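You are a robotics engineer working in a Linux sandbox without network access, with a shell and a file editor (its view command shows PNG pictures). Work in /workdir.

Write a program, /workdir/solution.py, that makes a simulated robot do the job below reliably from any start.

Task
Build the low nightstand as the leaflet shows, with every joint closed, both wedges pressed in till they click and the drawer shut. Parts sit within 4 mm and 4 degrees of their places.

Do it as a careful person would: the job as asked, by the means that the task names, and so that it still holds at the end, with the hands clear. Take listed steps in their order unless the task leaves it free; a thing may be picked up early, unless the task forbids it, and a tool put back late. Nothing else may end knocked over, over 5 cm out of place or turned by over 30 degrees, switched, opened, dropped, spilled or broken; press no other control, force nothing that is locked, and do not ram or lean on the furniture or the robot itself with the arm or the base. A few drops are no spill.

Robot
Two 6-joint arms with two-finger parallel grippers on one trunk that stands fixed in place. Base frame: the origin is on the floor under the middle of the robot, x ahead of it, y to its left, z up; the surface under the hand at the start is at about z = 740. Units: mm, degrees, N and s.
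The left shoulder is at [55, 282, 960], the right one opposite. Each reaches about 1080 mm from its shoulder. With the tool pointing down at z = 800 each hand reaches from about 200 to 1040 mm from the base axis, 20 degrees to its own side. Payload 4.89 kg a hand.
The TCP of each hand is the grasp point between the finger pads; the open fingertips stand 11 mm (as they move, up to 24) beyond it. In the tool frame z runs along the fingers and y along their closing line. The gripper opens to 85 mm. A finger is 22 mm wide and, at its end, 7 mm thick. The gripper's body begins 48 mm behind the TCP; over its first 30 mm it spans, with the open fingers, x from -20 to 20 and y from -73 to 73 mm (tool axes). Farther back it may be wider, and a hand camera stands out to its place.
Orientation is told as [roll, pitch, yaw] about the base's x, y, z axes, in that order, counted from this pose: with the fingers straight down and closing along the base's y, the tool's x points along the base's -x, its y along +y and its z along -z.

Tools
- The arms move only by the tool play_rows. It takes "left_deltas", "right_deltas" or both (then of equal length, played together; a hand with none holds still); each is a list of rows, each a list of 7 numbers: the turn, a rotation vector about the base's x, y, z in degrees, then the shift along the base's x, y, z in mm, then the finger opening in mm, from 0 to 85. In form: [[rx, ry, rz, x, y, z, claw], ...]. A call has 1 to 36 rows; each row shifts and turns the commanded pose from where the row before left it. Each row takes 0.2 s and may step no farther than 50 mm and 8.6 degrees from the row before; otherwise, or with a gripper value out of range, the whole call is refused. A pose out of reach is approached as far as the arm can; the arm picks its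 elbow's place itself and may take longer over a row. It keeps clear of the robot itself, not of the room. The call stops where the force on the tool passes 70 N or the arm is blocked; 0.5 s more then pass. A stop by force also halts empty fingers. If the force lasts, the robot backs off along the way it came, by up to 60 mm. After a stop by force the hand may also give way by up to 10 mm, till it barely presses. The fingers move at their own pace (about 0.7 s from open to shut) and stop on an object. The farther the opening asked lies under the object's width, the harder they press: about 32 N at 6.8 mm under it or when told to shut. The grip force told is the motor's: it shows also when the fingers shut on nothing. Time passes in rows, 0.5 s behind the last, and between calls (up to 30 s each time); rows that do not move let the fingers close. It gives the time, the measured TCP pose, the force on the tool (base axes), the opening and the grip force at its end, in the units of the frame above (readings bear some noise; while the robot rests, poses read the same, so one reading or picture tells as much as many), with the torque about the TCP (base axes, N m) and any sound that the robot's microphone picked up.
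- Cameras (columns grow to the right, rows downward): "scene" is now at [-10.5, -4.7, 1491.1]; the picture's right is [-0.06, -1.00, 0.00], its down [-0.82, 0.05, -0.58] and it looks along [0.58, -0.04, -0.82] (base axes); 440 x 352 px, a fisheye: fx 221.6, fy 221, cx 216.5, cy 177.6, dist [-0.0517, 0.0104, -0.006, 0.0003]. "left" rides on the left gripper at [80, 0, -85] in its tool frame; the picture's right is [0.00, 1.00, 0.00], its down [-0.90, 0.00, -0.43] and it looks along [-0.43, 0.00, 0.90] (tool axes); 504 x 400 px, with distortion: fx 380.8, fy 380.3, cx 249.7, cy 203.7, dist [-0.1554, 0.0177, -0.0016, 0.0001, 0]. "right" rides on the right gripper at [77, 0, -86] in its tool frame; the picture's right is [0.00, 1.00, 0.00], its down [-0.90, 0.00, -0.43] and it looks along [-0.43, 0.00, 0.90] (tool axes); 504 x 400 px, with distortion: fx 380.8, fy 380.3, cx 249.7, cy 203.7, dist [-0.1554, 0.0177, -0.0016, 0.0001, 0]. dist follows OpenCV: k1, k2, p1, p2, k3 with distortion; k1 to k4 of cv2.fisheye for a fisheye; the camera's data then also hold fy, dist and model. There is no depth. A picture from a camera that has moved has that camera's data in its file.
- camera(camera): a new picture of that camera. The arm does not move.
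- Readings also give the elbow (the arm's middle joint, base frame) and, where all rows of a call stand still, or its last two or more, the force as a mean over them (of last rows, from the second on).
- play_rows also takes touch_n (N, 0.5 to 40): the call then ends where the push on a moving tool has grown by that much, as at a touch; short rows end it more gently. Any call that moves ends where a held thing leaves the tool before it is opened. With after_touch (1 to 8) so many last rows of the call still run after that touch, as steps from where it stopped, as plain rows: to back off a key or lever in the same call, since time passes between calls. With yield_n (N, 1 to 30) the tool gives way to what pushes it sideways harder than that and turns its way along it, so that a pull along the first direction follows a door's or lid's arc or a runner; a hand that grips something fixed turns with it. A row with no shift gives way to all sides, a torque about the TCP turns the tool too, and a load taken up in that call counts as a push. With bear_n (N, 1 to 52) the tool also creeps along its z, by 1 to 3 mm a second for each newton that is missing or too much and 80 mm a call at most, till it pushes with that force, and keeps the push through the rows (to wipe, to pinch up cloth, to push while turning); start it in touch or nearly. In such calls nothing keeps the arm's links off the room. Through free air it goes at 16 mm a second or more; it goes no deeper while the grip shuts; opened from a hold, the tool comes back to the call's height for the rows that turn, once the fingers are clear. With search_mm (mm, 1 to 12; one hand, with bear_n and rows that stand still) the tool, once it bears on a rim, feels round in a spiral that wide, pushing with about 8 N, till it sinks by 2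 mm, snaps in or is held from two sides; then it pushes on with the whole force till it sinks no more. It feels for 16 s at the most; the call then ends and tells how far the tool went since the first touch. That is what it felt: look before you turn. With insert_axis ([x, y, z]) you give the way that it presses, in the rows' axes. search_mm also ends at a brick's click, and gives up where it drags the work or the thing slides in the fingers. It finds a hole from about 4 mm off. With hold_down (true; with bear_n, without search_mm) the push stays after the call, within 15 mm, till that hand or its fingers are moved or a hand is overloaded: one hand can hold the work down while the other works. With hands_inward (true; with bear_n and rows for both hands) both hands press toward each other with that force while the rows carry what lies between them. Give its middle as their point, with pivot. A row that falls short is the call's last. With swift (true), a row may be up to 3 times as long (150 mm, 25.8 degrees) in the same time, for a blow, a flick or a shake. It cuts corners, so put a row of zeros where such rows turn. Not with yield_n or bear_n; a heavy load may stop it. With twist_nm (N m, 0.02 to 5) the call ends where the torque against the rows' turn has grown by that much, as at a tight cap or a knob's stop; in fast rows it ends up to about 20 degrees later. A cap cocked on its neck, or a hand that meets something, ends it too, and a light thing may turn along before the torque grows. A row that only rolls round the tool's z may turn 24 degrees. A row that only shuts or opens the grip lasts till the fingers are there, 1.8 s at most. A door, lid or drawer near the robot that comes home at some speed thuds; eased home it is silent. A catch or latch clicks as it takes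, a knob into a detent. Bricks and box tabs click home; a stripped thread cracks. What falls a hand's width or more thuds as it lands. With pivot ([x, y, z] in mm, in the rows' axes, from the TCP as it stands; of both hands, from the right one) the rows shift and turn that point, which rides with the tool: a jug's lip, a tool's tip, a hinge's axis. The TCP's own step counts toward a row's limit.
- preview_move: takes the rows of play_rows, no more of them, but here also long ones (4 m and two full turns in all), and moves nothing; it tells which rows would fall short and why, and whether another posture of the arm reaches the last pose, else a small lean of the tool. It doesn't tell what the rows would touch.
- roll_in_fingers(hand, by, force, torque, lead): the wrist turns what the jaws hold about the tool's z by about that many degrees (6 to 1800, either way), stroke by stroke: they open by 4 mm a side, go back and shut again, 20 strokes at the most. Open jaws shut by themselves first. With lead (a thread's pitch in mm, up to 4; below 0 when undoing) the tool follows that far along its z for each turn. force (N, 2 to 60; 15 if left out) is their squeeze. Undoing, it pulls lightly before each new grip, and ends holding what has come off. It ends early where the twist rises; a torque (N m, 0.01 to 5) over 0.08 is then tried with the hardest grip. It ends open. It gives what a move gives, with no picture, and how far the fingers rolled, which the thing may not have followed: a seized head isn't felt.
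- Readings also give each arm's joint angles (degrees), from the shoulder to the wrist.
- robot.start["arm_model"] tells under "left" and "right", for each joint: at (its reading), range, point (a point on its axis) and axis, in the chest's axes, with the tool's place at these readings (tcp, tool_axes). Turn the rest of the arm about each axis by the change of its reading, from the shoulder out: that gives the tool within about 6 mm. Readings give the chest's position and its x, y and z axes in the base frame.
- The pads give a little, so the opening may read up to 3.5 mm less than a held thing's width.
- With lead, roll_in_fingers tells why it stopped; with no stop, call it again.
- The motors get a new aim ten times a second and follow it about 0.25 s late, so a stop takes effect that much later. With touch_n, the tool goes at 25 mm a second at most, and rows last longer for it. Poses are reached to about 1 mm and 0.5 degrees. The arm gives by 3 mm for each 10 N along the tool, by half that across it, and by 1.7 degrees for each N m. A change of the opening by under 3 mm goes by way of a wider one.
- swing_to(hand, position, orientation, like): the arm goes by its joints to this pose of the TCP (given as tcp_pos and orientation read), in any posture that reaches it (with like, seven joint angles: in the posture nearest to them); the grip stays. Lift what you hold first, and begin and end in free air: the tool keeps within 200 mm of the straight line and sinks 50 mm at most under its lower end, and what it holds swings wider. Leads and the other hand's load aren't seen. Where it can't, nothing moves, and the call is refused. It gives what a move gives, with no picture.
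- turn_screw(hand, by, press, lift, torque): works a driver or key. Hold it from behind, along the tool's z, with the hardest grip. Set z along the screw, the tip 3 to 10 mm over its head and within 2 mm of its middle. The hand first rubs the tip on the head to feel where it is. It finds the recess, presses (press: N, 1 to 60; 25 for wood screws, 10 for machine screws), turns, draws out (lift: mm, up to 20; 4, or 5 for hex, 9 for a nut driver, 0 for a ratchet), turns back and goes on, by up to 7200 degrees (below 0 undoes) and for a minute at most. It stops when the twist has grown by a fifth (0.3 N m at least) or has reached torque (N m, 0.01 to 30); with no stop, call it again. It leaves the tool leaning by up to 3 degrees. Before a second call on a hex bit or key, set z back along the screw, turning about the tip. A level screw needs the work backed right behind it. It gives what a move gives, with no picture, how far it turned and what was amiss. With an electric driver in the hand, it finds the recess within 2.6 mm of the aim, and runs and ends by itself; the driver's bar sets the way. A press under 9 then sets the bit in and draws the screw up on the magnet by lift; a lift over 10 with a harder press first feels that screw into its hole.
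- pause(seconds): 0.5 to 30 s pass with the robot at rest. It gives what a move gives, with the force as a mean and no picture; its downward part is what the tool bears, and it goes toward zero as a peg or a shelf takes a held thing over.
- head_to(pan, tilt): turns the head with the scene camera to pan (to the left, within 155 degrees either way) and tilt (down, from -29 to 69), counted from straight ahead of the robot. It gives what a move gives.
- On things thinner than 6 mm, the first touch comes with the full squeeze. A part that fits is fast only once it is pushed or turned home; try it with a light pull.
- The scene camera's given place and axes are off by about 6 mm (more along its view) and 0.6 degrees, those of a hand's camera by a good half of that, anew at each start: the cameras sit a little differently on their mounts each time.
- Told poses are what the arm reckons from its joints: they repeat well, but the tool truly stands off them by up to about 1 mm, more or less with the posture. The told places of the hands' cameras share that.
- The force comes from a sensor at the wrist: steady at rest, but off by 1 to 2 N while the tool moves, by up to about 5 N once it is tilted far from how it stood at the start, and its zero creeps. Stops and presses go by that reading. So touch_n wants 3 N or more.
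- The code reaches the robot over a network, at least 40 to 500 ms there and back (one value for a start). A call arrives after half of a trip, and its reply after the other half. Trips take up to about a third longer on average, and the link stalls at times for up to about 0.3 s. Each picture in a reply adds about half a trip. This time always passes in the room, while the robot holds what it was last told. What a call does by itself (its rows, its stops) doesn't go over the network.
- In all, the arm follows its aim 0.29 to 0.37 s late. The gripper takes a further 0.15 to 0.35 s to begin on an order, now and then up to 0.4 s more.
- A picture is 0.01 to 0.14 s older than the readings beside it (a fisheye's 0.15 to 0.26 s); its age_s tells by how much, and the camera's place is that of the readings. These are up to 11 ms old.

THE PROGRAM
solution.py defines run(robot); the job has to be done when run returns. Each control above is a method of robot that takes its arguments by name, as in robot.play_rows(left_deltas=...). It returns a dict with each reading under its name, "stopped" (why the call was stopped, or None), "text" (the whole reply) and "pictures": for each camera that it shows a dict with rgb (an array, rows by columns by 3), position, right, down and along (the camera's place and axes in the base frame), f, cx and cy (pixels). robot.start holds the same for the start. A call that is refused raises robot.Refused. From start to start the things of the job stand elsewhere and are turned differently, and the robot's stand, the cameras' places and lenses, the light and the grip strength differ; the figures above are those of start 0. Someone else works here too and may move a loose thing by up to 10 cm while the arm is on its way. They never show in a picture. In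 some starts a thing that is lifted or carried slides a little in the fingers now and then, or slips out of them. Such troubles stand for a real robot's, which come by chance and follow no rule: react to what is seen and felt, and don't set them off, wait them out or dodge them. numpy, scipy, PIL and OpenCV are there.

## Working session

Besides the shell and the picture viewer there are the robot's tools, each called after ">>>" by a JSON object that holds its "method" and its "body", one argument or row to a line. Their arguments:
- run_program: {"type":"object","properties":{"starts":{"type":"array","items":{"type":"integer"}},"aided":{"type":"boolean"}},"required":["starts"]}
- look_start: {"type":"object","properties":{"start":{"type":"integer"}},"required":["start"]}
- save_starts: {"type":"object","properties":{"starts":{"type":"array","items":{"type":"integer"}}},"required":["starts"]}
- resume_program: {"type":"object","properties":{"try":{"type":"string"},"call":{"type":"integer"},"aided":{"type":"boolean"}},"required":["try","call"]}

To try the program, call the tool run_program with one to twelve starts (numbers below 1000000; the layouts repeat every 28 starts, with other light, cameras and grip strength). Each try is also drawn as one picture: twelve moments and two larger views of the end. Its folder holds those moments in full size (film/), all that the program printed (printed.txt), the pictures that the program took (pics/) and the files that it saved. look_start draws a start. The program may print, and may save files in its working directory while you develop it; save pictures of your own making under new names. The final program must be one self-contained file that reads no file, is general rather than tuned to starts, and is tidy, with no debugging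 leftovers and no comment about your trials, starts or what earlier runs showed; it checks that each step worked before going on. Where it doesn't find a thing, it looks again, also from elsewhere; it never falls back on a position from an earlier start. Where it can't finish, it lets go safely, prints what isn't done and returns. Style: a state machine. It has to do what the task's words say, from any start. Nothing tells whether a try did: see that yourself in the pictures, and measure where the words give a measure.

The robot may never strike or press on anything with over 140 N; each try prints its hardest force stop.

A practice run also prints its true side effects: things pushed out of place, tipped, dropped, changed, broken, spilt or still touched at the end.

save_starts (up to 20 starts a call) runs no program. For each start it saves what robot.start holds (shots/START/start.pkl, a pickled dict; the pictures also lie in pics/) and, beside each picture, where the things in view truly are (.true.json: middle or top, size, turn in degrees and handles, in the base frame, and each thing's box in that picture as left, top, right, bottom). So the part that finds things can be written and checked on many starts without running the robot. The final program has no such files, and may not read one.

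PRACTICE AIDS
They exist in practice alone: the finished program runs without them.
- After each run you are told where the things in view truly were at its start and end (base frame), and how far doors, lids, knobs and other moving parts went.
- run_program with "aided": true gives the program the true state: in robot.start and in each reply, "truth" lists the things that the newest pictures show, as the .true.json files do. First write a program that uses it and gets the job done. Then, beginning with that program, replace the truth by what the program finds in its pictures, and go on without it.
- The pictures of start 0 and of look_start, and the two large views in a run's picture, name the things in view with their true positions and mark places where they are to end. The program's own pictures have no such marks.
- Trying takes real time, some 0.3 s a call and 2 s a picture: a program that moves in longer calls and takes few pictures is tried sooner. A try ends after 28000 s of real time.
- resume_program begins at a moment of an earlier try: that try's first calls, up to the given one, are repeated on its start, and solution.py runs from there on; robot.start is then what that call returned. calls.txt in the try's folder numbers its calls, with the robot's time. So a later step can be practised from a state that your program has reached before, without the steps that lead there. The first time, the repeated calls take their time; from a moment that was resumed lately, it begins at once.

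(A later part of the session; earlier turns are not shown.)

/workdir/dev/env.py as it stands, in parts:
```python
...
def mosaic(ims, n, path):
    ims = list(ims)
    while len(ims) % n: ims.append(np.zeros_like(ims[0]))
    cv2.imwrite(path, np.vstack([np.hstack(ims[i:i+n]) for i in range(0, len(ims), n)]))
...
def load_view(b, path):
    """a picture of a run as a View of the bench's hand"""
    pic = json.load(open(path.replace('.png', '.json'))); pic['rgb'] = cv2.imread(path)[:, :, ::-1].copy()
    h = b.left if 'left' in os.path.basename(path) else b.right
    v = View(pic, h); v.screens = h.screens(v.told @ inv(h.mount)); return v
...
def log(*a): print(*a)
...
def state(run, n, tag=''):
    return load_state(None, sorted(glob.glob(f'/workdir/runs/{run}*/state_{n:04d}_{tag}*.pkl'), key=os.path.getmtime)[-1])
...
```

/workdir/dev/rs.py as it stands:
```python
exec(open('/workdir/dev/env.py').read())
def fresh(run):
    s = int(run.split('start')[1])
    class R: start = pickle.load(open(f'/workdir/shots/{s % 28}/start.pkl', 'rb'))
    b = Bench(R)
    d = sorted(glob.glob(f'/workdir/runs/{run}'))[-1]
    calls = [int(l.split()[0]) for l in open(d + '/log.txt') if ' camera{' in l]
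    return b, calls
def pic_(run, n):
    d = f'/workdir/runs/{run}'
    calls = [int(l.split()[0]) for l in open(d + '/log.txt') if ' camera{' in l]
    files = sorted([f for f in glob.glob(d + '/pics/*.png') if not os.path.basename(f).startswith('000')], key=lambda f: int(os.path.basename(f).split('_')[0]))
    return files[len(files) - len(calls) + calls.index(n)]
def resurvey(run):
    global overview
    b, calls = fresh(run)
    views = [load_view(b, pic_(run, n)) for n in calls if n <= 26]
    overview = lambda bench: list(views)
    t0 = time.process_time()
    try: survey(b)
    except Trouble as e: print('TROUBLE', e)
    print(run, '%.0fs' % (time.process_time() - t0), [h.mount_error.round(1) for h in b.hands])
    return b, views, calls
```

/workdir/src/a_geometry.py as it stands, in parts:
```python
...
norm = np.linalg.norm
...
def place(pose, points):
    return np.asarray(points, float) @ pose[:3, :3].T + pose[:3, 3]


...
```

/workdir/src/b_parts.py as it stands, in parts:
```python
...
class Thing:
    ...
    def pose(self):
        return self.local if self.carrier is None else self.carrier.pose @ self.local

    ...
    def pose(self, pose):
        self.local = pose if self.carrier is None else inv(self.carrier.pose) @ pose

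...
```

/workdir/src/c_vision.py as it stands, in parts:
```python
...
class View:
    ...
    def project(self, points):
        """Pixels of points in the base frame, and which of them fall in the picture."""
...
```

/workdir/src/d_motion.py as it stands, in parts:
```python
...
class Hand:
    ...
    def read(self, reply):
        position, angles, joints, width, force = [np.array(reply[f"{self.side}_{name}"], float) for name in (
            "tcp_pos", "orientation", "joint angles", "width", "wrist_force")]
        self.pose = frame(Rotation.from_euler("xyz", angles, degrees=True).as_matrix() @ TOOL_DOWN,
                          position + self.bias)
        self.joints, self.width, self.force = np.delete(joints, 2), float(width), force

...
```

View /tmp/a.png

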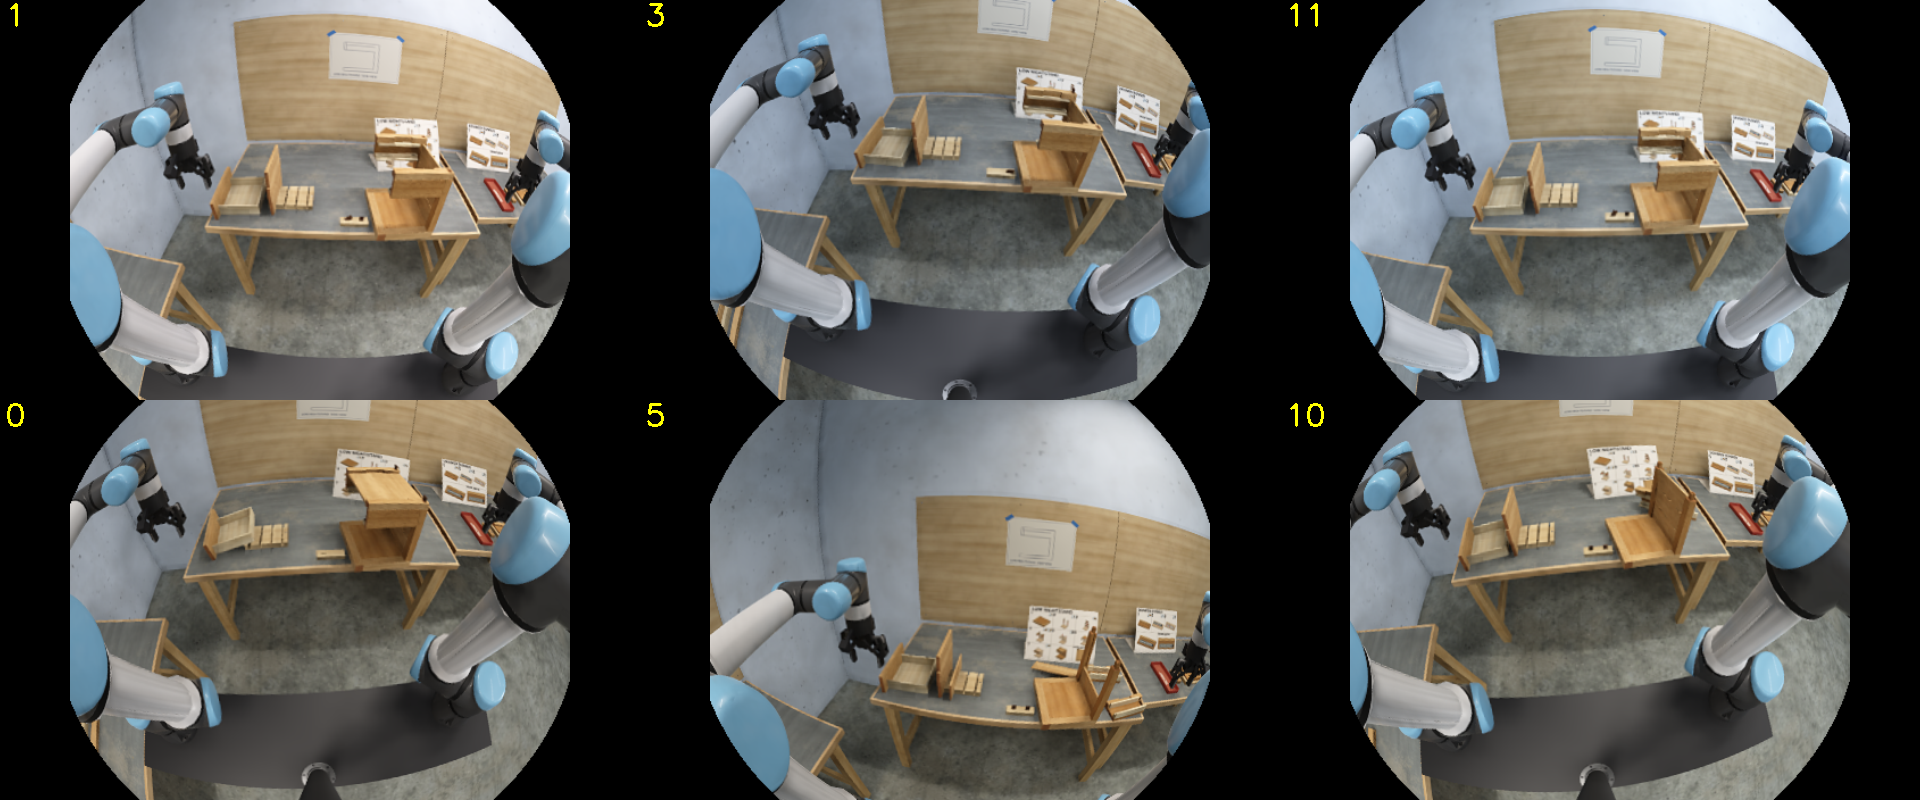

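```bash
cd /workdir; cat > /tmp/w.py <<'E'
exec(open('/workdir/dev/rs.py').read())
ims=[]
for run,n0,n1 in (('039_start1',476,492),('039_start11',496,512),('039_start3',529,545)):
    calls=[int(l.split()[0]) for l in open(f'/workdir/runs/{run}/log.txt') if ' camera{' in l]
    B=state(run,n0,'FIND'); b=B.bench
    th=list(B.missing)[0]
    print(run, th.middle, th.rested is not None and place(th.rested,th.shape.centroid))
    for n in [c for c in calls if n0<c<n1][:5]:
        v=load_view(b,pic_(run,n))
        p=v.project(np.array([[753,-100,760.]]))[0]
        im=cv2.getRectSubPix(np.ascontiguousarray(v.rgb[:,:,::-1]),(130,100),tuple(map(float,p)))
        ims.append(cv2.putText(cv2.resize(im[::-1,::-1],None,fx=3,fy=3,interpolation=cv2.INTER_CUBIC),f'{run[-2:]} {n} d={norm(v.pose[:3,3]-[753,-100,760]):.0f}',(5,20),0,.6,(0,255,255),2))
    while len(ims)%5: ims.append(ims[0]*0)
mosaic(ims,5,'/tmp/a.png')
E
python /tmp/w.py; cat src/b_parts.py; sed -n 1,200p src/c_vision.py
```

```text
039_start1 [754.13 -81.92 805.3 ] [753.61 -81.82 767.08]


# ---------------------------------------------------------------------------
# The parts, each in the axes of the finished nightstand: x to its back, y to its left, z up
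# ---------------------------------------------------------------------------
BASE = Shape([(-125, 125, -150, 150, 0, 38)],
             [(102, 118, 123, 143, 3, 38), (102, 118, -143, -123, 3, 38), (-95, 125, -116, 116, 0, 16)])
POST = Shape([(-15, 15, -17, 17, 0, 270), (-8, 8, -10, 10, -34, 298)],
             [(-4.4, 4.4, 10, 17, 0, 270), (-2.3, 2.3, -10, 10, 282, 298)])
BOARD = Shape([(-4, 4, -122, 122, 0, 90)])
ARM_SOLIDS = [(-216, 15, -17, 17, 0, 28), (-216, -15.2, -17, -1, -80, 0), (-211, -20, -1, 27, -10, 0),
              (-215, -20, -1, 33, -80, -73), (-215, -20, -1, 17.5, -73, -60)]
ARM_CUTS = [(-8.2, 8.2, -10.3, 10.3, 0, 28), (-140, -60, 9, 17, 0, 28)]
RIGHT_ARM = Shape(ARM_SOLIDS, ARM_CUTS)
LEFT_ARM = Shape(mirrored(ARM_SOLIDS), mirrored(ARM_CUTS))
WEDGE = Tapered(6, 2.8, 19, 34)
PANEL = Shape([(-114.5, 114.5, -114.5, 114.5, 0, 14), (-37, 37, 114.5, 122.5, 0, 14), (-37, 37, -122.5, -114.5, 0, 14)])
DRAWER = Shape([(-18, 0, -150, 150, 0, 99.5), (0, 195, -112.8, 112.8, 0, 52)], [(0, 187, -104.5, 104.5, 5, 52)])
WEDGE_BLOCK = Shape([(-20, 20, -60, 60, 0, 20)])
PANEL_SLOT = 75.0
RACK = Shape([(-70, 70, -100, 100, 0, 27)],
             [(-70, 70, y - 4.5, y + 4.5, 6, 27) for y in (-75, -25, 25)] + [(-70, 70, PANEL_SLOT - 7.5, PANEL_SLOT + 7.5, 6, 27)])
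TABLE_Z = 740.0
TABLE = Shape([(690, 1400, -740, 553, TABLE_Z - 60, TABLE_Z)])
BACKDROP = Shape([(1175, 1400, -740, -100, TABLE_Z, 1150), (1350, 1400, -900, 900, TABLE_Z, 1800)])


class Thing:
    """Something on the table, or in a hand, or seated in the base (its carrier)."""

    def __init__(self, name, shape, pose):
        self.name, self.shape, self.local, self.carrier = name, shape, pose, None
        self.rested = None                   # where it lay before it was picked up
        self.clamped = self.held_width = 0   # the width between the faces that are gripped, and the opening read

    @property
    def pose(self):
        return self.local if self.carrier is None else self.carrier.pose @ self.local

    @pose.setter
    def pose(self, pose):
        self.local = pose if self.carrier is None else inv(self.carrier.pose) @ pose

    @property
    def middle(self):
        return place(self.pose, self.shape.middle)

    @property
    def corners(self):
        return place(self.pose, self.shape.corners)

    def strayed(self, pose):
        """How far the corner has moved that has moved most since the thing had this pose."""
        return norm(self.corners - place(pose, self.shape.corners), axis=1).max()

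    def pass_to(self, carrier):
        pose = self.pose
        self.carrier = carrier
        self.pose = pose


# ---------------------------------------------------------------------------
# Seeing: the edges of known shapes are fitted to the pictures
# ---------------------------------------------------------------------------
WAYS = 8   # the directions of edges that are told apart


def edge_strengths(tones):
    """For each of the directions, how strongly each pixel shows an edge that runs so."""
    gx, gy = cv2.Sobel(tones, -1, 1, 0) / 8, cv2.Sobel(tones, -1, 0, 1) / 8
    xx, xy, yy = (gx * gx).sum(2), (gx * gy).sum(2), (gy * gy).sum(2)
    angles = np.arange(WAYS, dtype=np.float32)[:, None, None] * np.float32(2 * np.pi / WAYS)
    mean, swing = (xx + yy) / 2 + 1e-8, (xx - yy) / 2 * np.cos(angles) + xy * np.sin(angles)
    return np.maximum(np.sqrt(np.abs(mean - swing)) - np.sqrt(np.abs(mean + swing)), 0)


def way_of(directions):
    return np.round(np.arctan2(directions[:, 1], directions[:, 0]) / np.pi * WAYS).astype(int) % WAYS


class View:
    """A picture, the lens that took it and where that stood."""

    def __init__(self, picture, hand=None):
        axes = np.column_stack([picture["right"], picture["down"], picture["along"]])
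        self.told = frame(Rotation.from_matrix(axes).as_matrix(), picture["position"])
        self.hand, self.own_error = hand, np.zeros(6)
        self.spread = ONLOOKER_SPREAD if hand and hand.other.load else VIEW_SPREAD
        self.pose = self.told @ small_move(hand.mount_error) if hand else self.told
        self.focal = np.array([picture["f"], picture.get("fy", picture["f"])])
        self.centre = np.array([picture["cx"], picture["cy"]])
        self.dist = np.array(picture["dist"], float)
        self.fisheye = picture.get("model") == "fisheye"
        self.rgb = np.asarray(picture["rgb"])
        self.size = np.array(self.rgb.shape[1::-1])
        logs = np.log(cv2.GaussianBlur(self.rgb.astype(np.float32), (0, 0), 0.6) + 40)
        self.tones = np.dstack([logs.mean(2), 1.2 * (logs[..., 0] - logs[..., 2]),
                                1.2 * (logs[..., 1] - logs.mean(2))]).astype(np.float32)
        self.screens, self.maps = [], {}

    def from_pose(self, pose):
        """The same lens standing elsewhere."""
        view = copy.copy(self)
        view.pose = pose
        return view

    def correct(self, own_error):
        self.own_error = own_error.copy()
        self.pose = self.told @ small_move(self.hand.mount_error) @ small_move(own_error)

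    def settled(self):
        """The view with its place taken as nearly certain."""
        view = copy.copy(self)
        view.told = self.pose @ inv(small_move(self.hand.mount_error))
        view.own_error, view.spread = np.zeros(6), VIEW_SPREAD / 2
        return view

    def project(self, points):
        """Pixels of points in the base frame, and which of them fall in the picture."""
        q = (points - self.pose[:3, 3]) @ self.pose[:3, :3]
        depth = np.maximum(q[..., 2], 1e-3)
        x, y = q[..., 0] / depth, q[..., 1] / depth
        r2 = x * x + y * y
        if self.fisheye:
            r = np.sqrt(r2) + 1e-9
            angle = np.arctan(r)
            scale = angle * np.polyval([*self.dist[::-1], 1], angle * angle) / r
            flat, fair = np.stack([x * scale, y * scale], -1), r2 < 6
        else:
            k1, k2, p1, p2, k3 = self.dist
            fair, r2 = r2 < 1.3, np.minimum(r2, 1.3)
            scale = 1 + r2 * (k1 + r2 * (k2 + r2 * k3))
            flat = np.stack([x * scale + 2 * p1 * x * y + p2 * (r2 + 2 * x * x),
                             y * scale + 2 * p2 * x * y + p1 * (r2 + 2 * y * y)], -1)
        pixels = flat * self.focal + self.centre
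        return pixels, fair & (q[..., 2] > 20) & (pixels > 3).all(-1) & (pixels < self.size - 4).all(-1)

    def sees(self, points, things):
        """Which points are in the picture and not behind a hand or one of the (shape, pose) things."""
        seen = self.project(points)[1]
        for shape, pose in itertools.chain(things, self.screens):
            if seen.any():
                back = inv(pose)
                seen[seen] = ~shape.hides(place(back, self.pose[:3, 3]), place(back, points[seen]))
        return seen

    def across(self, points, directions):
        """Pixels of edge points, the edges' normals in the picture, and which edges show their length."""
        pixels = self.project(points)[0]
        along = self.project(points + directions)[0] - pixels
        length = norm(along, axis=-1) + 1e-9
        head_on = length * norm(points - self.pose[:3, 3], axis=-1) / self.focal[0] < 0.3
        return pixels, np.stack([-along[..., 1], along[..., 0]], -1) / length[..., None], ~head_on

    def edge_maps(self, blur):
        """For each direction a picture of how well an edge that runs so shows within so many pixels."""
        if blur not in self.maps:
            self.maps[blur] = np.array([cv2.blur(cv2.dilate((255 * edges / (edges + 0.02)).astype(np.uint8),
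                                                            np.ones((blur, blur))), (blur, blur))
                                        for edges in edge_strengths(self.tones)])
        return self.maps[blur]

    def find_edges(self, pixels, normals, span):
        """The offset along each normal to the likeliest edge within the span, and its strength."""
        steps = np.arange(-span - 1.5, span + 1.6, 0.5)
        sideways = np.stack([normals[:, 1], -normals[:, 0]], -1)
        grid = (pixels[:, None, None] + steps[None, :, None, None] * normals[:, None, None]
                + np.array([-2.0, -1, 0, 1, 2])[None, None, :, None] * sideways[:, None, None])
        grid = grid.reshape(len(pixels), -1, 2).astype(np.float32)
        profile = cv2.remap(self.tones, grid[..., 0], grid[..., 1], cv2.INTER_CUBIC,
                            borderMode=cv2.BORDER_REPLICATE).reshape(len(pixels), len(steps), 5, 3).mean(2)
        slope = norm(profile[:, 4:] - profile[:, :-4], axis=2) / 2
        before, here, after = slope[:, :-2], slope[:, 1:-1], slope[:, 2:]
        offsets = steps[3:-3]
        score = ((here >= before) & (here > after)) * here / (here + 0.05) * np.exp(-(offsets / span) ** 2)
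        rows, best = np.arange(len(pixels)), score.argmax(1)
        before, here, after = before[rows, best], here[rows, best], after[rows, best]
        fine = 0.25 * (before - after) / np.minimum(before - 2 * here + after, -1e-9)
        return offsets[best] + np.clip(fine, -0.25, 0.25), here * (score[rows, best] > 0)


class Outline:
    """The edge points of a thing that a view should show, with their pixels, the edges' normals there,
    and how far each edge moves along its normal for a shift of the point (px/mm)."""

    def __init__(self, view, thing, things):
        pose, shape = thing.pose, thing.shape
        scale = max(shape.distance(place(inv(pose), view.pose[None, :3, 3]))[0], 110) / view.focal[0]
        local, directions, numbers = shape.edge_points(6 * scale, 2 * scale)
        points = place(pose, local)
        pixels, normals, lengthwise = view.across(points, directions @ pose[:3, :3].T)
        keep = view.sees(points, [(t.shape, t.pose) for t in {thing, *things}]) & lengthwise
        self.points, self.pixels, self.normals = points[keep], pixels[keep], normals[keep]
        self.slopes = np.stack([((view.project(self.points + 0.1 * axis)[0] - self.pixels) * self.normals).sum(1)
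                                for axis in np.eye(3)], 1) * 10
        self.bluntness = BLUNTNESS * norm(self.slopes, axis=1)
        self.shared = (numbers[keep, None] == np.unique(numbers[keep])) * self.bluntness[:, None]

    def weigh(self, slopes, weights):
        """The slopes, transposed and weighted for least squares; the points of one edge share an error."""
        weights = weights / EDGE_NOISE ** 2
        weighted = slopes.T * weights
        return weighted - weighted @ self.shared / (weights @ self.shared ** 2 + 1) @ (self.shared.T * weights)

    def slopes_in(self, pivot):
        """How far the edges move for a small move of the thing, given in the pivot's frame."""
        turning = np.cross(self.points - pivot[:3, 3], self.slopes) * np.radians(1)
        return np.hstack([self.slopes @ pivot[:3, :3], turning @ pivot[:3, :3]])


class EdgeMatch(Outline):
    """An outline with, for each point, the offset to the edge found near it (px) and a weight."""

    def __init__(self, view, thing, things, span):
        super().__init__(view, thing, things)
        self.offsets = self.weights = np.zeros(0)
        if len(self.points):
            span = max(span, 2 * np.median(self.bluntness))
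            self.offsets, strength = view.find_edges(self.pixels, self.normals, span)
            self.weights = (np.clip((strength - 0.008) / 0.04, 0, 1)
                            * np.clip(1 - (self.offsets / max(1.2 * span, 1.5)) ** 2, 0, 1) ** 2)


def whole(thing, things):
    """A thing and what it carries."""
    return [thing] + [other for other in things if other.carrier is thing]


def support(views, members, things):
    """How many edge points of the members the views should show, and the share that they do show."""
    matches = [EdgeMatch(view, member, things, 1.5) for view in views for member in members]
    count = sum(len(match.weights) for match in matches)
    return count, sum(match.weights.sum() for match in matches) / max(count, 1)


RESTING = (30, 30, 0.05, 0.01, 0.01, 15)   # how far a thing on a level surface may be from its guess,
SETTLED = (3, 3, 0.05, 0.01, 0.01, 1.5)    # one that has been seen there before,
SEATED = (1.5, 1.5, 1, 0.6, 0.6, 1)        # one in its joint,
LEANING = (30, 30, 6, 8, 8, 15)            # one that leans on something,
ASKEW = (3, 3, 3, 2, 2, 2)                 # one that has been seen to do so,
HELD = (4, 1, 4, 0.5, 5, 0.5)              # one between the pads, in the tool's axes,
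UNSURE = (40, 1, 40, 0.5, 10, 0.5)         # and one that may have been moved just before they shut
MOUNT_SPREAD = np.array([5, 5, 5, 0.6, 0.6, 0.6])
VIEW_SPREAD = np.array([0.8, 0.8, 0.8, 0.08, 0.08, 0.08])
ONLOOKER_SPREAD = np.array([2.2, 2.2, 2.2, 0.15, 0.15, 0.15])   # of a view, as against the other hand, which is at work
EDGE_NOISE, FEW_POINTS = 1.5, 12
BLUNTNESS = 0.4   # mm by which an eased edge may seem to lie beside its place
GLIMPSED, SHOWN, FAIRLY_SHOWN, WELL_SHOWN = 0.46, 0.55, 0.68, 0.75   # shares of a thing's edges that are found


def pivot_of(thing):
    """The frame that a thing's leeway is given in."""
    if isinstance(thing.carrier, Hand):
        return thing.carrier.pose @ shift(z=10)
    return frame(thing.carrier and thing.carrier.pose[:3, :3], thing.middle)


def knowledge(view, spreads, things):
    """What a view tells about small moves of the things, whatever its own error: an information matrix."""Traceback (most recent call last):
  File "/tmp/w.py", line 11, in <module>
    im=cv2.getRectSubPix(np.ascontiguousarray(v.rgb[:,:,::-1]),(130,100),tuple(map(float,p)))
                                                                         ~~~~~^^^^^^^^^^^^^^
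TypeError: only length-1 arrays can be converted to Python scalars
```

View /tmp/a.png

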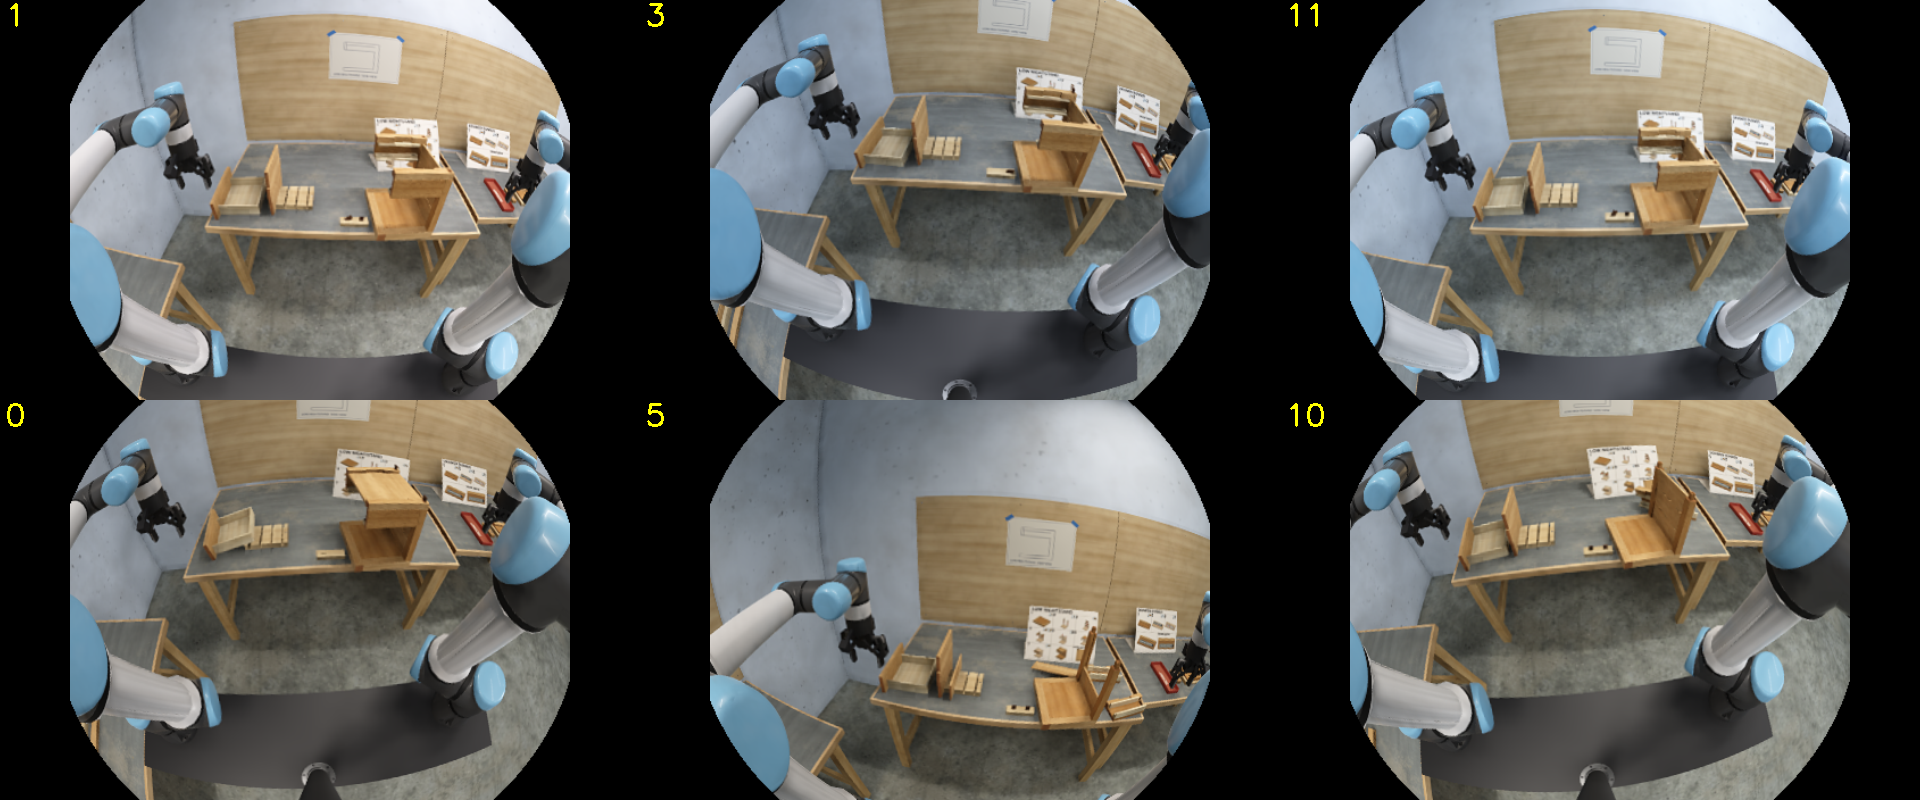

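```bash
cd /workdir; sed -n 200,430p src/c_vision.py; cat src/i_handling.py
```

```text
    """What a view tells about small moves of the things, whatever its own error: an information matrix."""
    normal = np.zeros((6 * len(spreads) + 6,) * 2)
    for i, thing in enumerate(spreads):
        outline = Outline(view, thing, things)
        slopes = np.zeros((len(outline.points), len(normal)))
        slopes[:, 6 * i:6 * i + 6], slopes[:, -6:] = outline.slopes_in(pivot_of(thing)), outline.slopes_in(view.pose)
        normal += outline.weigh(slopes, np.full(len(slopes), 0.5)) @ slopes
    return normal[:-6, :-6] - normal[:-6, -6:] @ np.linalg.solve(normal[-6:, -6:] + np.diag(view.spread ** -2), normal[-6:, :-6])


class Question:
    """Where points of the first of some things are, as against the nearest of the others if there are any.
    The rows of scales weigh the directions: each is a direction over the error that it tolerates."""

    def __init__(self, spreads, things, points, scales=np.eye(3)):
        self.spreads, self.things, self.points = spreads, things, np.asarray(points)
        self.known = np.diag(np.concatenate(list(spreads.values())) ** -2.0)
        asked, *others = spreads
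        moves = np.zeros((len(points), 3, len(spreads), 6))
        for move, point in zip(moves, self.points):
            nearest = sorted(others, key=lambda other: norm(other.middle - point))[:1]
            for thing, sign in zip([asked, *nearest], (1, -1)):
                axes, lever = pivot_of(thing)[:3, :3], point - pivot_of(thing)[:3, 3]
                move[:, list(spreads).index(thing)] = sign * np.hstack([axes, np.radians(np.cross(axes.T, lever).T)])
        self.moves = (scales @ moves.reshape(len(points), 3, -1)).reshape(-1, len(self.known))

    def add(self, view):
        self.known = self.known + knowledge(view, self.spreads, self.things)

    def doubt(self, view=None):
        """The uncertainty that is left, or would be with a further view, as a share of what is tolerated."""
        known = self.known + (knowledge(view, self.spreads, self.things) if view else 0)
        return float(np.sqrt(np.sum(self.moves @ inv(known) * self.moves) / len(self.points)))


def fit(views, spreads, things, spans=(4, 3, 2, 1.5, 1.5), calibrate=False):
    """Moves things until their edges lie on those in the views. spreads gives for each of them the
    leeway (mm and degrees) in the axes of its carrier, or else of the room. What a thing carries
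    moves with it. With calibrate, the errors of the cameras' mounts are found as well."""
    pivots = {thing: pivot_of(thing) for thing in spreads}
    rests = {thing: inv(pivots[thing]) @ thing.pose for thing in spreads}
    errors = {thing: np.zeros(6) for thing in spreads}
    leeway = dict(spreads)
    for view in views:
        errors[view], leeway[view] = view.own_error.copy(), view.spread
        if calibrate:
            errors[view.hand], leeway[view.hand] = view.hand.mount_error.copy(), MOUNT_SPREAD
    columns = {key: np.arange(6) + 6 * i for i, key in enumerate(errors)}
    prior = np.concatenate([1.0 / np.square(leeway[key]) for key in errors])
    for span in spans:
        normal, pull = np.diag(prior), -prior * np.concatenate(list(errors.values()))
        for view, thing in itertools.product(views, spreads):
            for member in [t for t in whole(thing, things) if t is thing or t not in spreads]:
                match = EdgeMatch(view, member, things, span)
                by_camera = -match.slopes_in(view.pose)
                keys = [thing, view] + [view.hand] * calibrate
                slopes = np.hstack([match.slopes_in(pivots[thing]), by_camera] + [by_camera] * calibrate)
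                weighted, at = match.weigh(slopes, match.weights), np.concatenate([columns[k] for k in keys])
                normal[np.ix_(at, at)] += weighted @ slopes
                pull[at] += weighted @ match.offsets
        step = np.linalg.solve(normal, pull)
        for key in errors:
            errors[key] += step[columns[key]]
        for thing in spreads:
            thing.pose = pivots[thing] @ small_move(errors[thing]) @ rests[thing]
        for view in views:
            if calibrate:
                view.hand.mount_error = errors[view.hand].copy()
            view.correct(errors[view])


def likely_poses(views, thing, reach, things):
    """The few poses within the reach (in the axes of the thing's pivot) that lay its outline best on edges."""
    pivot, random, outlines = pivot_of(thing), np.random.default_rng(0), [Outline(view, thing, things) for view in views]
    slopes = np.vstack([outline.slopes_in(pivot) for outline in outlines])
    if len(slopes) < FEW_POINTS:
        return []
    some, reach = slice(None, None, len(slopes) // 150 + 1), np.maximum(reach, 0.01)
    moves = random.uniform(-1, 1, (4000, 2, 3)) * random.uniform(0, 1, (4000, 2, 3))
    moves = (moves @ thing.pose[:3, :3].T @ pivot[:3, :3]).reshape(-1, 6) * reach
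    for blur, kept in ((9, 40), (5, 25), (3, 3)):
        shifts, scores = pivot @ small_move(moves) @ inv(pivot), -0.03 * norm(moves / reach, axis=1)
        for view, outline in zip(views, outlines):
            pixels, inside = view.project(outline.points[some] @ shifts[:, :3, :3].swapaxes(1, 2) + shifts[:, None, :3, 3])
            columns, rows = np.moveaxis(np.where(inside[..., None], pixels + 0.5, 0).astype(int), -1, 0)
            shown = view.edge_maps(blur)[way_of(outline.normals[some, ::-1] * (1, -1)), rows, columns] / 255
            scores += ((shown - 0.35) * inside).sum(1) / len(slopes[some])
        order = np.argsort(-scores)[:900]
        if thing.carrier is None:
            order = order[~intrudes(thing, things, shifts[order] @ thing.pose, 1 + blur)]
        metric = np.linalg.cholesky(slopes.T @ slopes / len(slopes) / blur ** 2 + np.diag((reach / 8) ** -2))
        best = []
        while len(order) and len(best) < kept:
            best.append(order[0])
            order = order[norm((moves[order] - moves[order[0]]) @ metric, axis=1) > 8 / blur]
        if not best:
            return []
        moves = np.vstack([moves[best], *(moves[best] + random.normal(0, 0.6, (40, len(best), 6)) @ inv(metric))])
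    return list(shifts[best] @ thing.pose)


def intrudes(thing, things, poses=None, depth=3):
    """For each of the poses, or else for its own, whether a thing would reach so far into another."""
    others = [Solids.of(other.shape, other.pose) for other in things if thing not in (other, other.carrier)]
    poses = thing.pose[None] if poses is None else poses
    if not others:
        return np.zeros(len(poses), bool)
    return Solids.of(thing.shape, poses).clearance(Solids.joined(others), 1) < -depth


Fit = collections.namedtuple("Fit", "merit pose errors count share")


def refit(views, thing, spread, things, guesses=(), enough=1.0):
    """Fits a thing from where it should be and, unless that shows a large enough share of its edges, from the
    guessed poses and from likely ones. Keeps the best fit, and gives the count and the share of its edge points."""
    before, held = thing.pose, isinstance(thing.carrier, Hand)
    loose, tried, first_errors = thing.carrier is None and spread[2] < 1, [], [view.own_error for view in views]
    reach = np.array((90, 0, 90, 0, 25, 0) if held else (110, 110, 0, 0, 0, 25) if loose else 3 * np.array(spread))

    def restore(pose, errors):
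        thing.pose = pose
        for view, error in zip(views, errors):
            view.correct(error)

    def fit_from(pose):
        restore(pose, first_errors)
        tried.append(thing.corners)
        fit(views, {thing: spread}, things, (6, 4, 3, 2, 1.5))
        tried.append(thing.corners)
        count, share = support(views, whole(thing, things), things)
        return Fit(count * (share - 0.5) - thing.strayed(before) / 25, thing.pose, [view.own_error for view in views], count, share)

    best, start = fit_from(before), before
    for _ in range(3 * (best.share < enough)):
        restore(start, first_errors)
        for pose in [*guesses, *likely_poses(views, thing, reach, things)]:
            if all(np.abs(place(pose, thing.shape.corners) - corners).max() > 2 for corners in tried):
                rival = fit_from(pose)
                if rival.merit > best.merit + 0.04 * abs(best.merit) + 1 and not (loose and intrudes(thing, things)):
                    best = rival
        restore(best.pose, best.errors)
        if thing.strayed(start) < 8:
            break
        start = best.pose
    return best.count, best.share


class Plan:
    """What the views show of a level patch of the room, as seen from straight above."""
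    CELL = 2.0

    def __init__(self, views, middle, reach, known):
        self.cells = int(reach / self.CELL)
        steps = np.arange(-self.cells, self.cells + 1) * self.CELL
        self.ground = np.stack(np.meshgrid(middle[0] + steps, middle[1] + steps), -1)
        self.views = [(view, self._open_pixels(view, known), self._woodiness(view)) for view in views]
        self.levels = {}

    @staticmethod
    def _open_pixels(view, known):
        mask = np.ones(view.rgb.shape[:2], np.float32)
        for shape, pose in [(t.shape, t.pose) for t in known] + view.screens:
            for box in shape.boxes:
                corners = place(pose, list(itertools.product(*box)))
                ahead = (corners - view.pose[:3, 3]) @ view.pose[:3, 2] > 15
                if ahead.sum() > 2 and view.project(corners)[1].any():
                    hull = cv2.convexHull(view.project(corners[ahead])[0].clip(-2000, 2000).astype(np.int32))
                    cv2.fillConvexPoly(mask, hull, 0.0)
        return cv2.erode(mask, np.ones((3, 3)))

    @staticmethod
    def _woodiness(view):
        warmth = cv2.GaussianBlur(view.tones[..., 1], (0, 0), 1.0)
        return np.clip((warmth - np.percentile(warmth, 25) - 0.08) / 0.15, 0, 1)

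    def level(self, z):
        """Evidence, in the plane at this height, for an edge of each direction, and lastly for wood."""
        z = round(z)
        if z not in self.levels:
            total, weight = np.zeros((WAYS + 1, *self.ground.shape[:2]), np.float32), 0.0
            for view, open_pixels, wood in self.views:
                pixels, inside = view.project(np.dstack([self.ground, np.full(self.ground.shape[:2], z)]))
                pixels = pixels.astype(np.float32)
                tones, valid, wood = [cv2.remap(image, pixels, None, cv2.INTER_LINEAR)
                                      for image in (view.tones, open_pixels, wood)]
                valid = cv2.erode(valid * inside, np.ones((3, 3)))
                for way, edges in enumerate(edge_strengths(tones)):
                    total[way] += cv2.GaussianBlur(edges / (edges + 0.04), (0, 0), 0.8) * valid
                total[-1] += wood * valid
                weight = weight + valid
            total[:-1] = (total[:-1] + 0.03) / (weight + 0.3)
            total[-1] = (total[-1] + 0.15) / (weight + 0.3)
            self.levels[z] = total
        return self.levels[z]

    def candidates(self, shape, rotation, surface, yaws, count):
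        """The likeliest poses of a shape that rests on the surface so turned, and by one of the yaws."""
        lying = frame(rotation, -rotation @ shape.middle)
        lying[2, 3] += surface - place(lying, shape.corners)[:, 2].min()
        size = norm(shape.high - shape.low)
        points, directions, _ = shape.edge_points(size / 22)
        above = place(inv(lying), [0, 0, 1e5])
        shown = ~shape.hides(above, points + 0.8 * lying[2, :3]) & (np.abs(directions @ lying[2, :3]) < 0.5)
        points, directions = place(lying, points[shown]), directions[shown] @ rotation.T
        tops = place(lying, shape.boxes.mean(2)[:, None] + np.diff(shape.boxes)[:, None, :, 0] * np.array(
            [0.5 * lying[2, :3] + (1 - np.abs(lying[2, :3])) * f for f in np.linspace(-0.4, 0.4, 5)])).reshape(-1, 3)
        if np.abs(lying[2, :3]).max() < 0.9999:
            points[:, 2], tops[:, 2] = np.round(points[:, 2] / 4) * 4, np.round(tops[:, 2] / 4) * 4
        margin = int(size / 2 / self.CELL) + 1
        width = 2 * (self.cells - margin) + 1
        found = []
        for yaw in yaws:
            turned = turn(Z * yaw)
            score = np.zeros((width, width), np.float32)
            for group, layers, worth in ((points, way_of(directions @ turned.T), 1.0), (tops, [-1] * len(tops), 0.25)):
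                for (x, y, z), layer in zip(group @ turned.T, layers):
                    i, j = margin + round(y / self.CELL), margin + round(x / self.CELL)
                    score += self.level(z)[layer, i:i + width, j:j + width] * (worth / len(group))
            for _ in range(2):
                i, j = np.unravel_index(score.argmax(), score.shape)
                found.append((score[i, j], frame(turned, (*self.ground[i + margin, j + margin], 0)) @ lying))
                score[max(i - 3, 0):i + 4, max(j - 3, 0):j + 4] = 0
        best = []
        for score, pose in sorted(found, key=lambda entry: -entry[0]):
            if len(best) < count and all(np.abs(place(pose, shape.corners) - place(other, shape.corners)).max() > 14
                                         for _, other in best):
                best.append((score, pose))
        return best


# ---------------------------------------------------------------------------
# Picking up, putting down and passing on
# ---------------------------------------------------------------------------
def roomy_opening(hand, tool, width, without=()):
    """The widest of a few openings with which the fingers can go to the tool pose or leave it."""
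    tools = [tool @ shift(z=-back) for back in (0, 15, 30)]
    for spare in (26, 16):
        obstacles = hand.bench.solids(without)
        if Space(hand.arm, obstacles, width + spare).tool_clearance(tools, 5).min() >= 3:
            return width + spare
    return width + FINGER_GAP


def come_before(hand, part, grasp, opening, spread):
    """Brings the hand to just short of a pose in the part's frame, and after a last look tells where that pose is."""
    before = part.pose
    hand.approach(before @ grasp @ shift(z=-BACK_OFF), opening)
    if not isinstance(part.carrier, Hand):
        confirm([hand.look()], part, spread, enough=FAIRLY_SHOWN)
    tool = part.pose @ grasp
    distance, angle = gap(tool, before @ grasp)
    if distance > 14 or angle > 7:
        part.pose = before
        raise Lost(part)
    if distance > 3 or angle > 2:
        hand.glide(tool @ shift(z=-BACK_OFF), 8)
    return tool


def take(hand, part, grasp, width, spread=SETTLED):
    """Closes the hand on a part."""
    opening = roomy_opening(hand, part.pose @ grasp, width)
    hand.glide(come_before(hand, part, grasp, opening, spread), 8, touch_n=12)
    if np.ptp(part.corners[:, 2]) < 7 and hand.pose[2, 2] < -0.9 and hand.line(moved(hand.pose, -8 * Z), 1, touch_n=3):
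        hand.glide(moved(hand.pose, 1.6 * Z))
    hand.grip(0)
    if not width - 4 < hand.width < width + 2.5:
        raise Trouble(f"the {hand.side} hand did not get hold of the {part.name}")
    part.clamped, part.held_width = width, hand.width


def attach(hand, part, grasp):
    """Notes that a part goes with the hand from now on; the pads have centred it and squared it up."""
    off = inv(hand.pose) @ part.pose @ grasp
    part.carrier, hand.load = hand, part
    part.local = small_move(np.append(off[:3, 3], turn_vector(off[:3, :3])) * (1, 0, 1, 0, 1, 0)) @ inv(grasp)


def pick_up(hand, part, grasp, width):
    take(hand, part, grasp, width, SETTLED if is_level(part) else ASKEW)
    part.rested = part.pose
    attach(hand, part, grasp)
    hand.glide(moved(hand.pose, LIFT * Z), 8)
    rises = np.arange(0, 300, 20)
    gaps = Solids.of(part.shape, np.array([moved(part.pose, rise * Z) for rise in rises])).clearance(hand.bench.solids([part]), 4)
    if gaps[0] < 2 < gaps.max():
        hand.glide(moved(hand.pose, rises[np.argmax(gaps > 2)] * Z), 5, touch_n=10)
    check_hold(hand, True)


def check_hold(hand, doubted=False):
    """Looks how the part sits between the pads. The other hand's camera helps if the part shows poorly,
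    or if its place is doubted and this hand's camera cannot settle that."""
    part, things, views, before = hand.load, hand.bench.things, [hand.look()], hand.load.pose
    question = Question({part: UNSURE}, things, place(part.pose, [part.shape.low, part.shape.high]), np.eye(3) / 6)
    if refit(views, part, HELD, things)[1] > FAIRLY_SHOWN and part.strayed(before) < 6:
        if not doubted:
            return views
        question.add(views[0])
    part.pose = before
    views += look_into(question, [hand.other], 1, 1, (330, 450, 600))
    confirm(views, part, HELD)
    return views


def let_go(hand, carrier=None):
    """Opens the hand and draws it back from the part."""
    part = hand.load
    part.pass_to(carrier)
    hand.load = None
    withdraw(hand, part.clamped)


def withdraw(hand, width):
    hand.grip(roomy_opening(hand, hand.pose, width))
    hand.glide(hand.pose @ shift(z=-BACK_OFF), 12)


def set_down(hand, pose):
    part = hand.load
    hand.approach(hand.tool_for(moved(pose, LIFT * Z)))
    check_hold(hand)
    hand.glide(hand.tool_for(moved(pose, 12 * Z)), 8)
    if not hand.line(hand.tool_for(moved(pose, -8 * Z)), 3, touch_n=4):
        raise Trouble(f"the {part.name} met no surface")
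    part.pose, part.rested = pose, None
    let_go(hand)
    confirm([hand.look()], part, SETTLED, enough=FAIRLY_SHOWN)


def lay_aside(hand):
    """Puts what the hand holds down on some free place."""
    if hand.load:
        transfer = Transfer(hand.bench, hand.load)
        costs, moves = transfer.regrasps(transfer.present(), transfer.any, kinds=[True])
        if moves:
            set_down(hand, moves[best_of(costs)].station)


def lower_and_let_go(hand):
    """Lowers what the hand holds onto whatever is under it."""
    if hand.load:
        hand.line(moved(hand.pose, (TABLE_Z - 5 - hand.load.corners[:, 2].min()) * Z), 5, touch_n=5)
        let_go(hand)


def hand_over(giver, pose, grasp, width):
    part, taker = giver.load, giver.other
    giver.approach(giver.tool_for(pose))
    check_hold(giver)
    given = part.clamped
    take(taker, part, grasp, width)
    giver.load = None
    attach(taker, part, grasp)
    withdraw(giver, given)
    giver.park()
    check_hold(taker)


def slide(part, hand, tool, by):
    """Slides a part over the table under the fingertips."""
    hand.glide(come_before(hand, part, inv(part.pose) @ tool, 0, SETTLED), 10, touch_n=12)
    if not hand.line(moved(hand.pose, -24 * Z), 4, touch_n=12):
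        raise Lost(part)
    before = hand.pose
    hand.line(moved(hand.pose, by), 8, bear_n=16 + DENSITY * part.shape.volume, insert_axis=[0, 0, -1])
    part.pose = moved(part.pose, (hand.pose - before)[:3, 3] * (1, 1, 0))
    hand.glide(moved(hand.pose, 15 * Z), 8)
    hand.glide(hand.pose @ shift(z=-BACK_OFF), 15)
    confirm([hand.look()], part, RESTING)


def tow(bench, post, path):
    """Draws the base along the path by one of its posts, with whatever lies on it."""
    base = bench.base
    riders = [part for part in bench.loose() if rides(part.pose, part.shape)]
    try:
        for part in riders:
            part.pass_to(base)
        hand, grasp, width, path = towing_hold(bench, post, path)
        take(hand, post, grasp, width, SEATED)
        hold = inv(post.pose) @ moved(hand.pose, 1.5 * Z)
        twists = [post.local @ spin(Z, TOWING_GIVE * np.tanh(torque / 60)) @ hold
                  for torque in (0, *towing_torques(np.array(path), post)[1])]
        tools = [pose @ twist for pose, twist in zip(path, twists)]
        stopped = hand.follow(tools[1:], 7)
        reached = hand.pose @ inv(twists[-1])
        base.pose = shift(*reached[:2, 3], TABLE_Z) @ spin(Z, heading(reached))
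    finally:
        for part in riders:
            part.pass_to(None)
    withdraw(hand, width)
    survey_base(bench, RESTING)
    if stopped:
        raise Trouble(f"towing the base was stopped: {stopped}")
```

```bash
cd /workdir; sed -i 's/760.\]\]))\[0\]$/760.]]))[0][0]/' /tmp/w.py; python /tmp/w.py
```

```text
039_start1 [754.13 -81.92 805.3 ] [753.61 -81.82 767.08]
039_start11 [751.47 -78.59 796.29] [751.96 -79.04 767.08]
039_start3 [ 748.62 -123.09  848.49] [ 751.18 -140.56  767.09]
```

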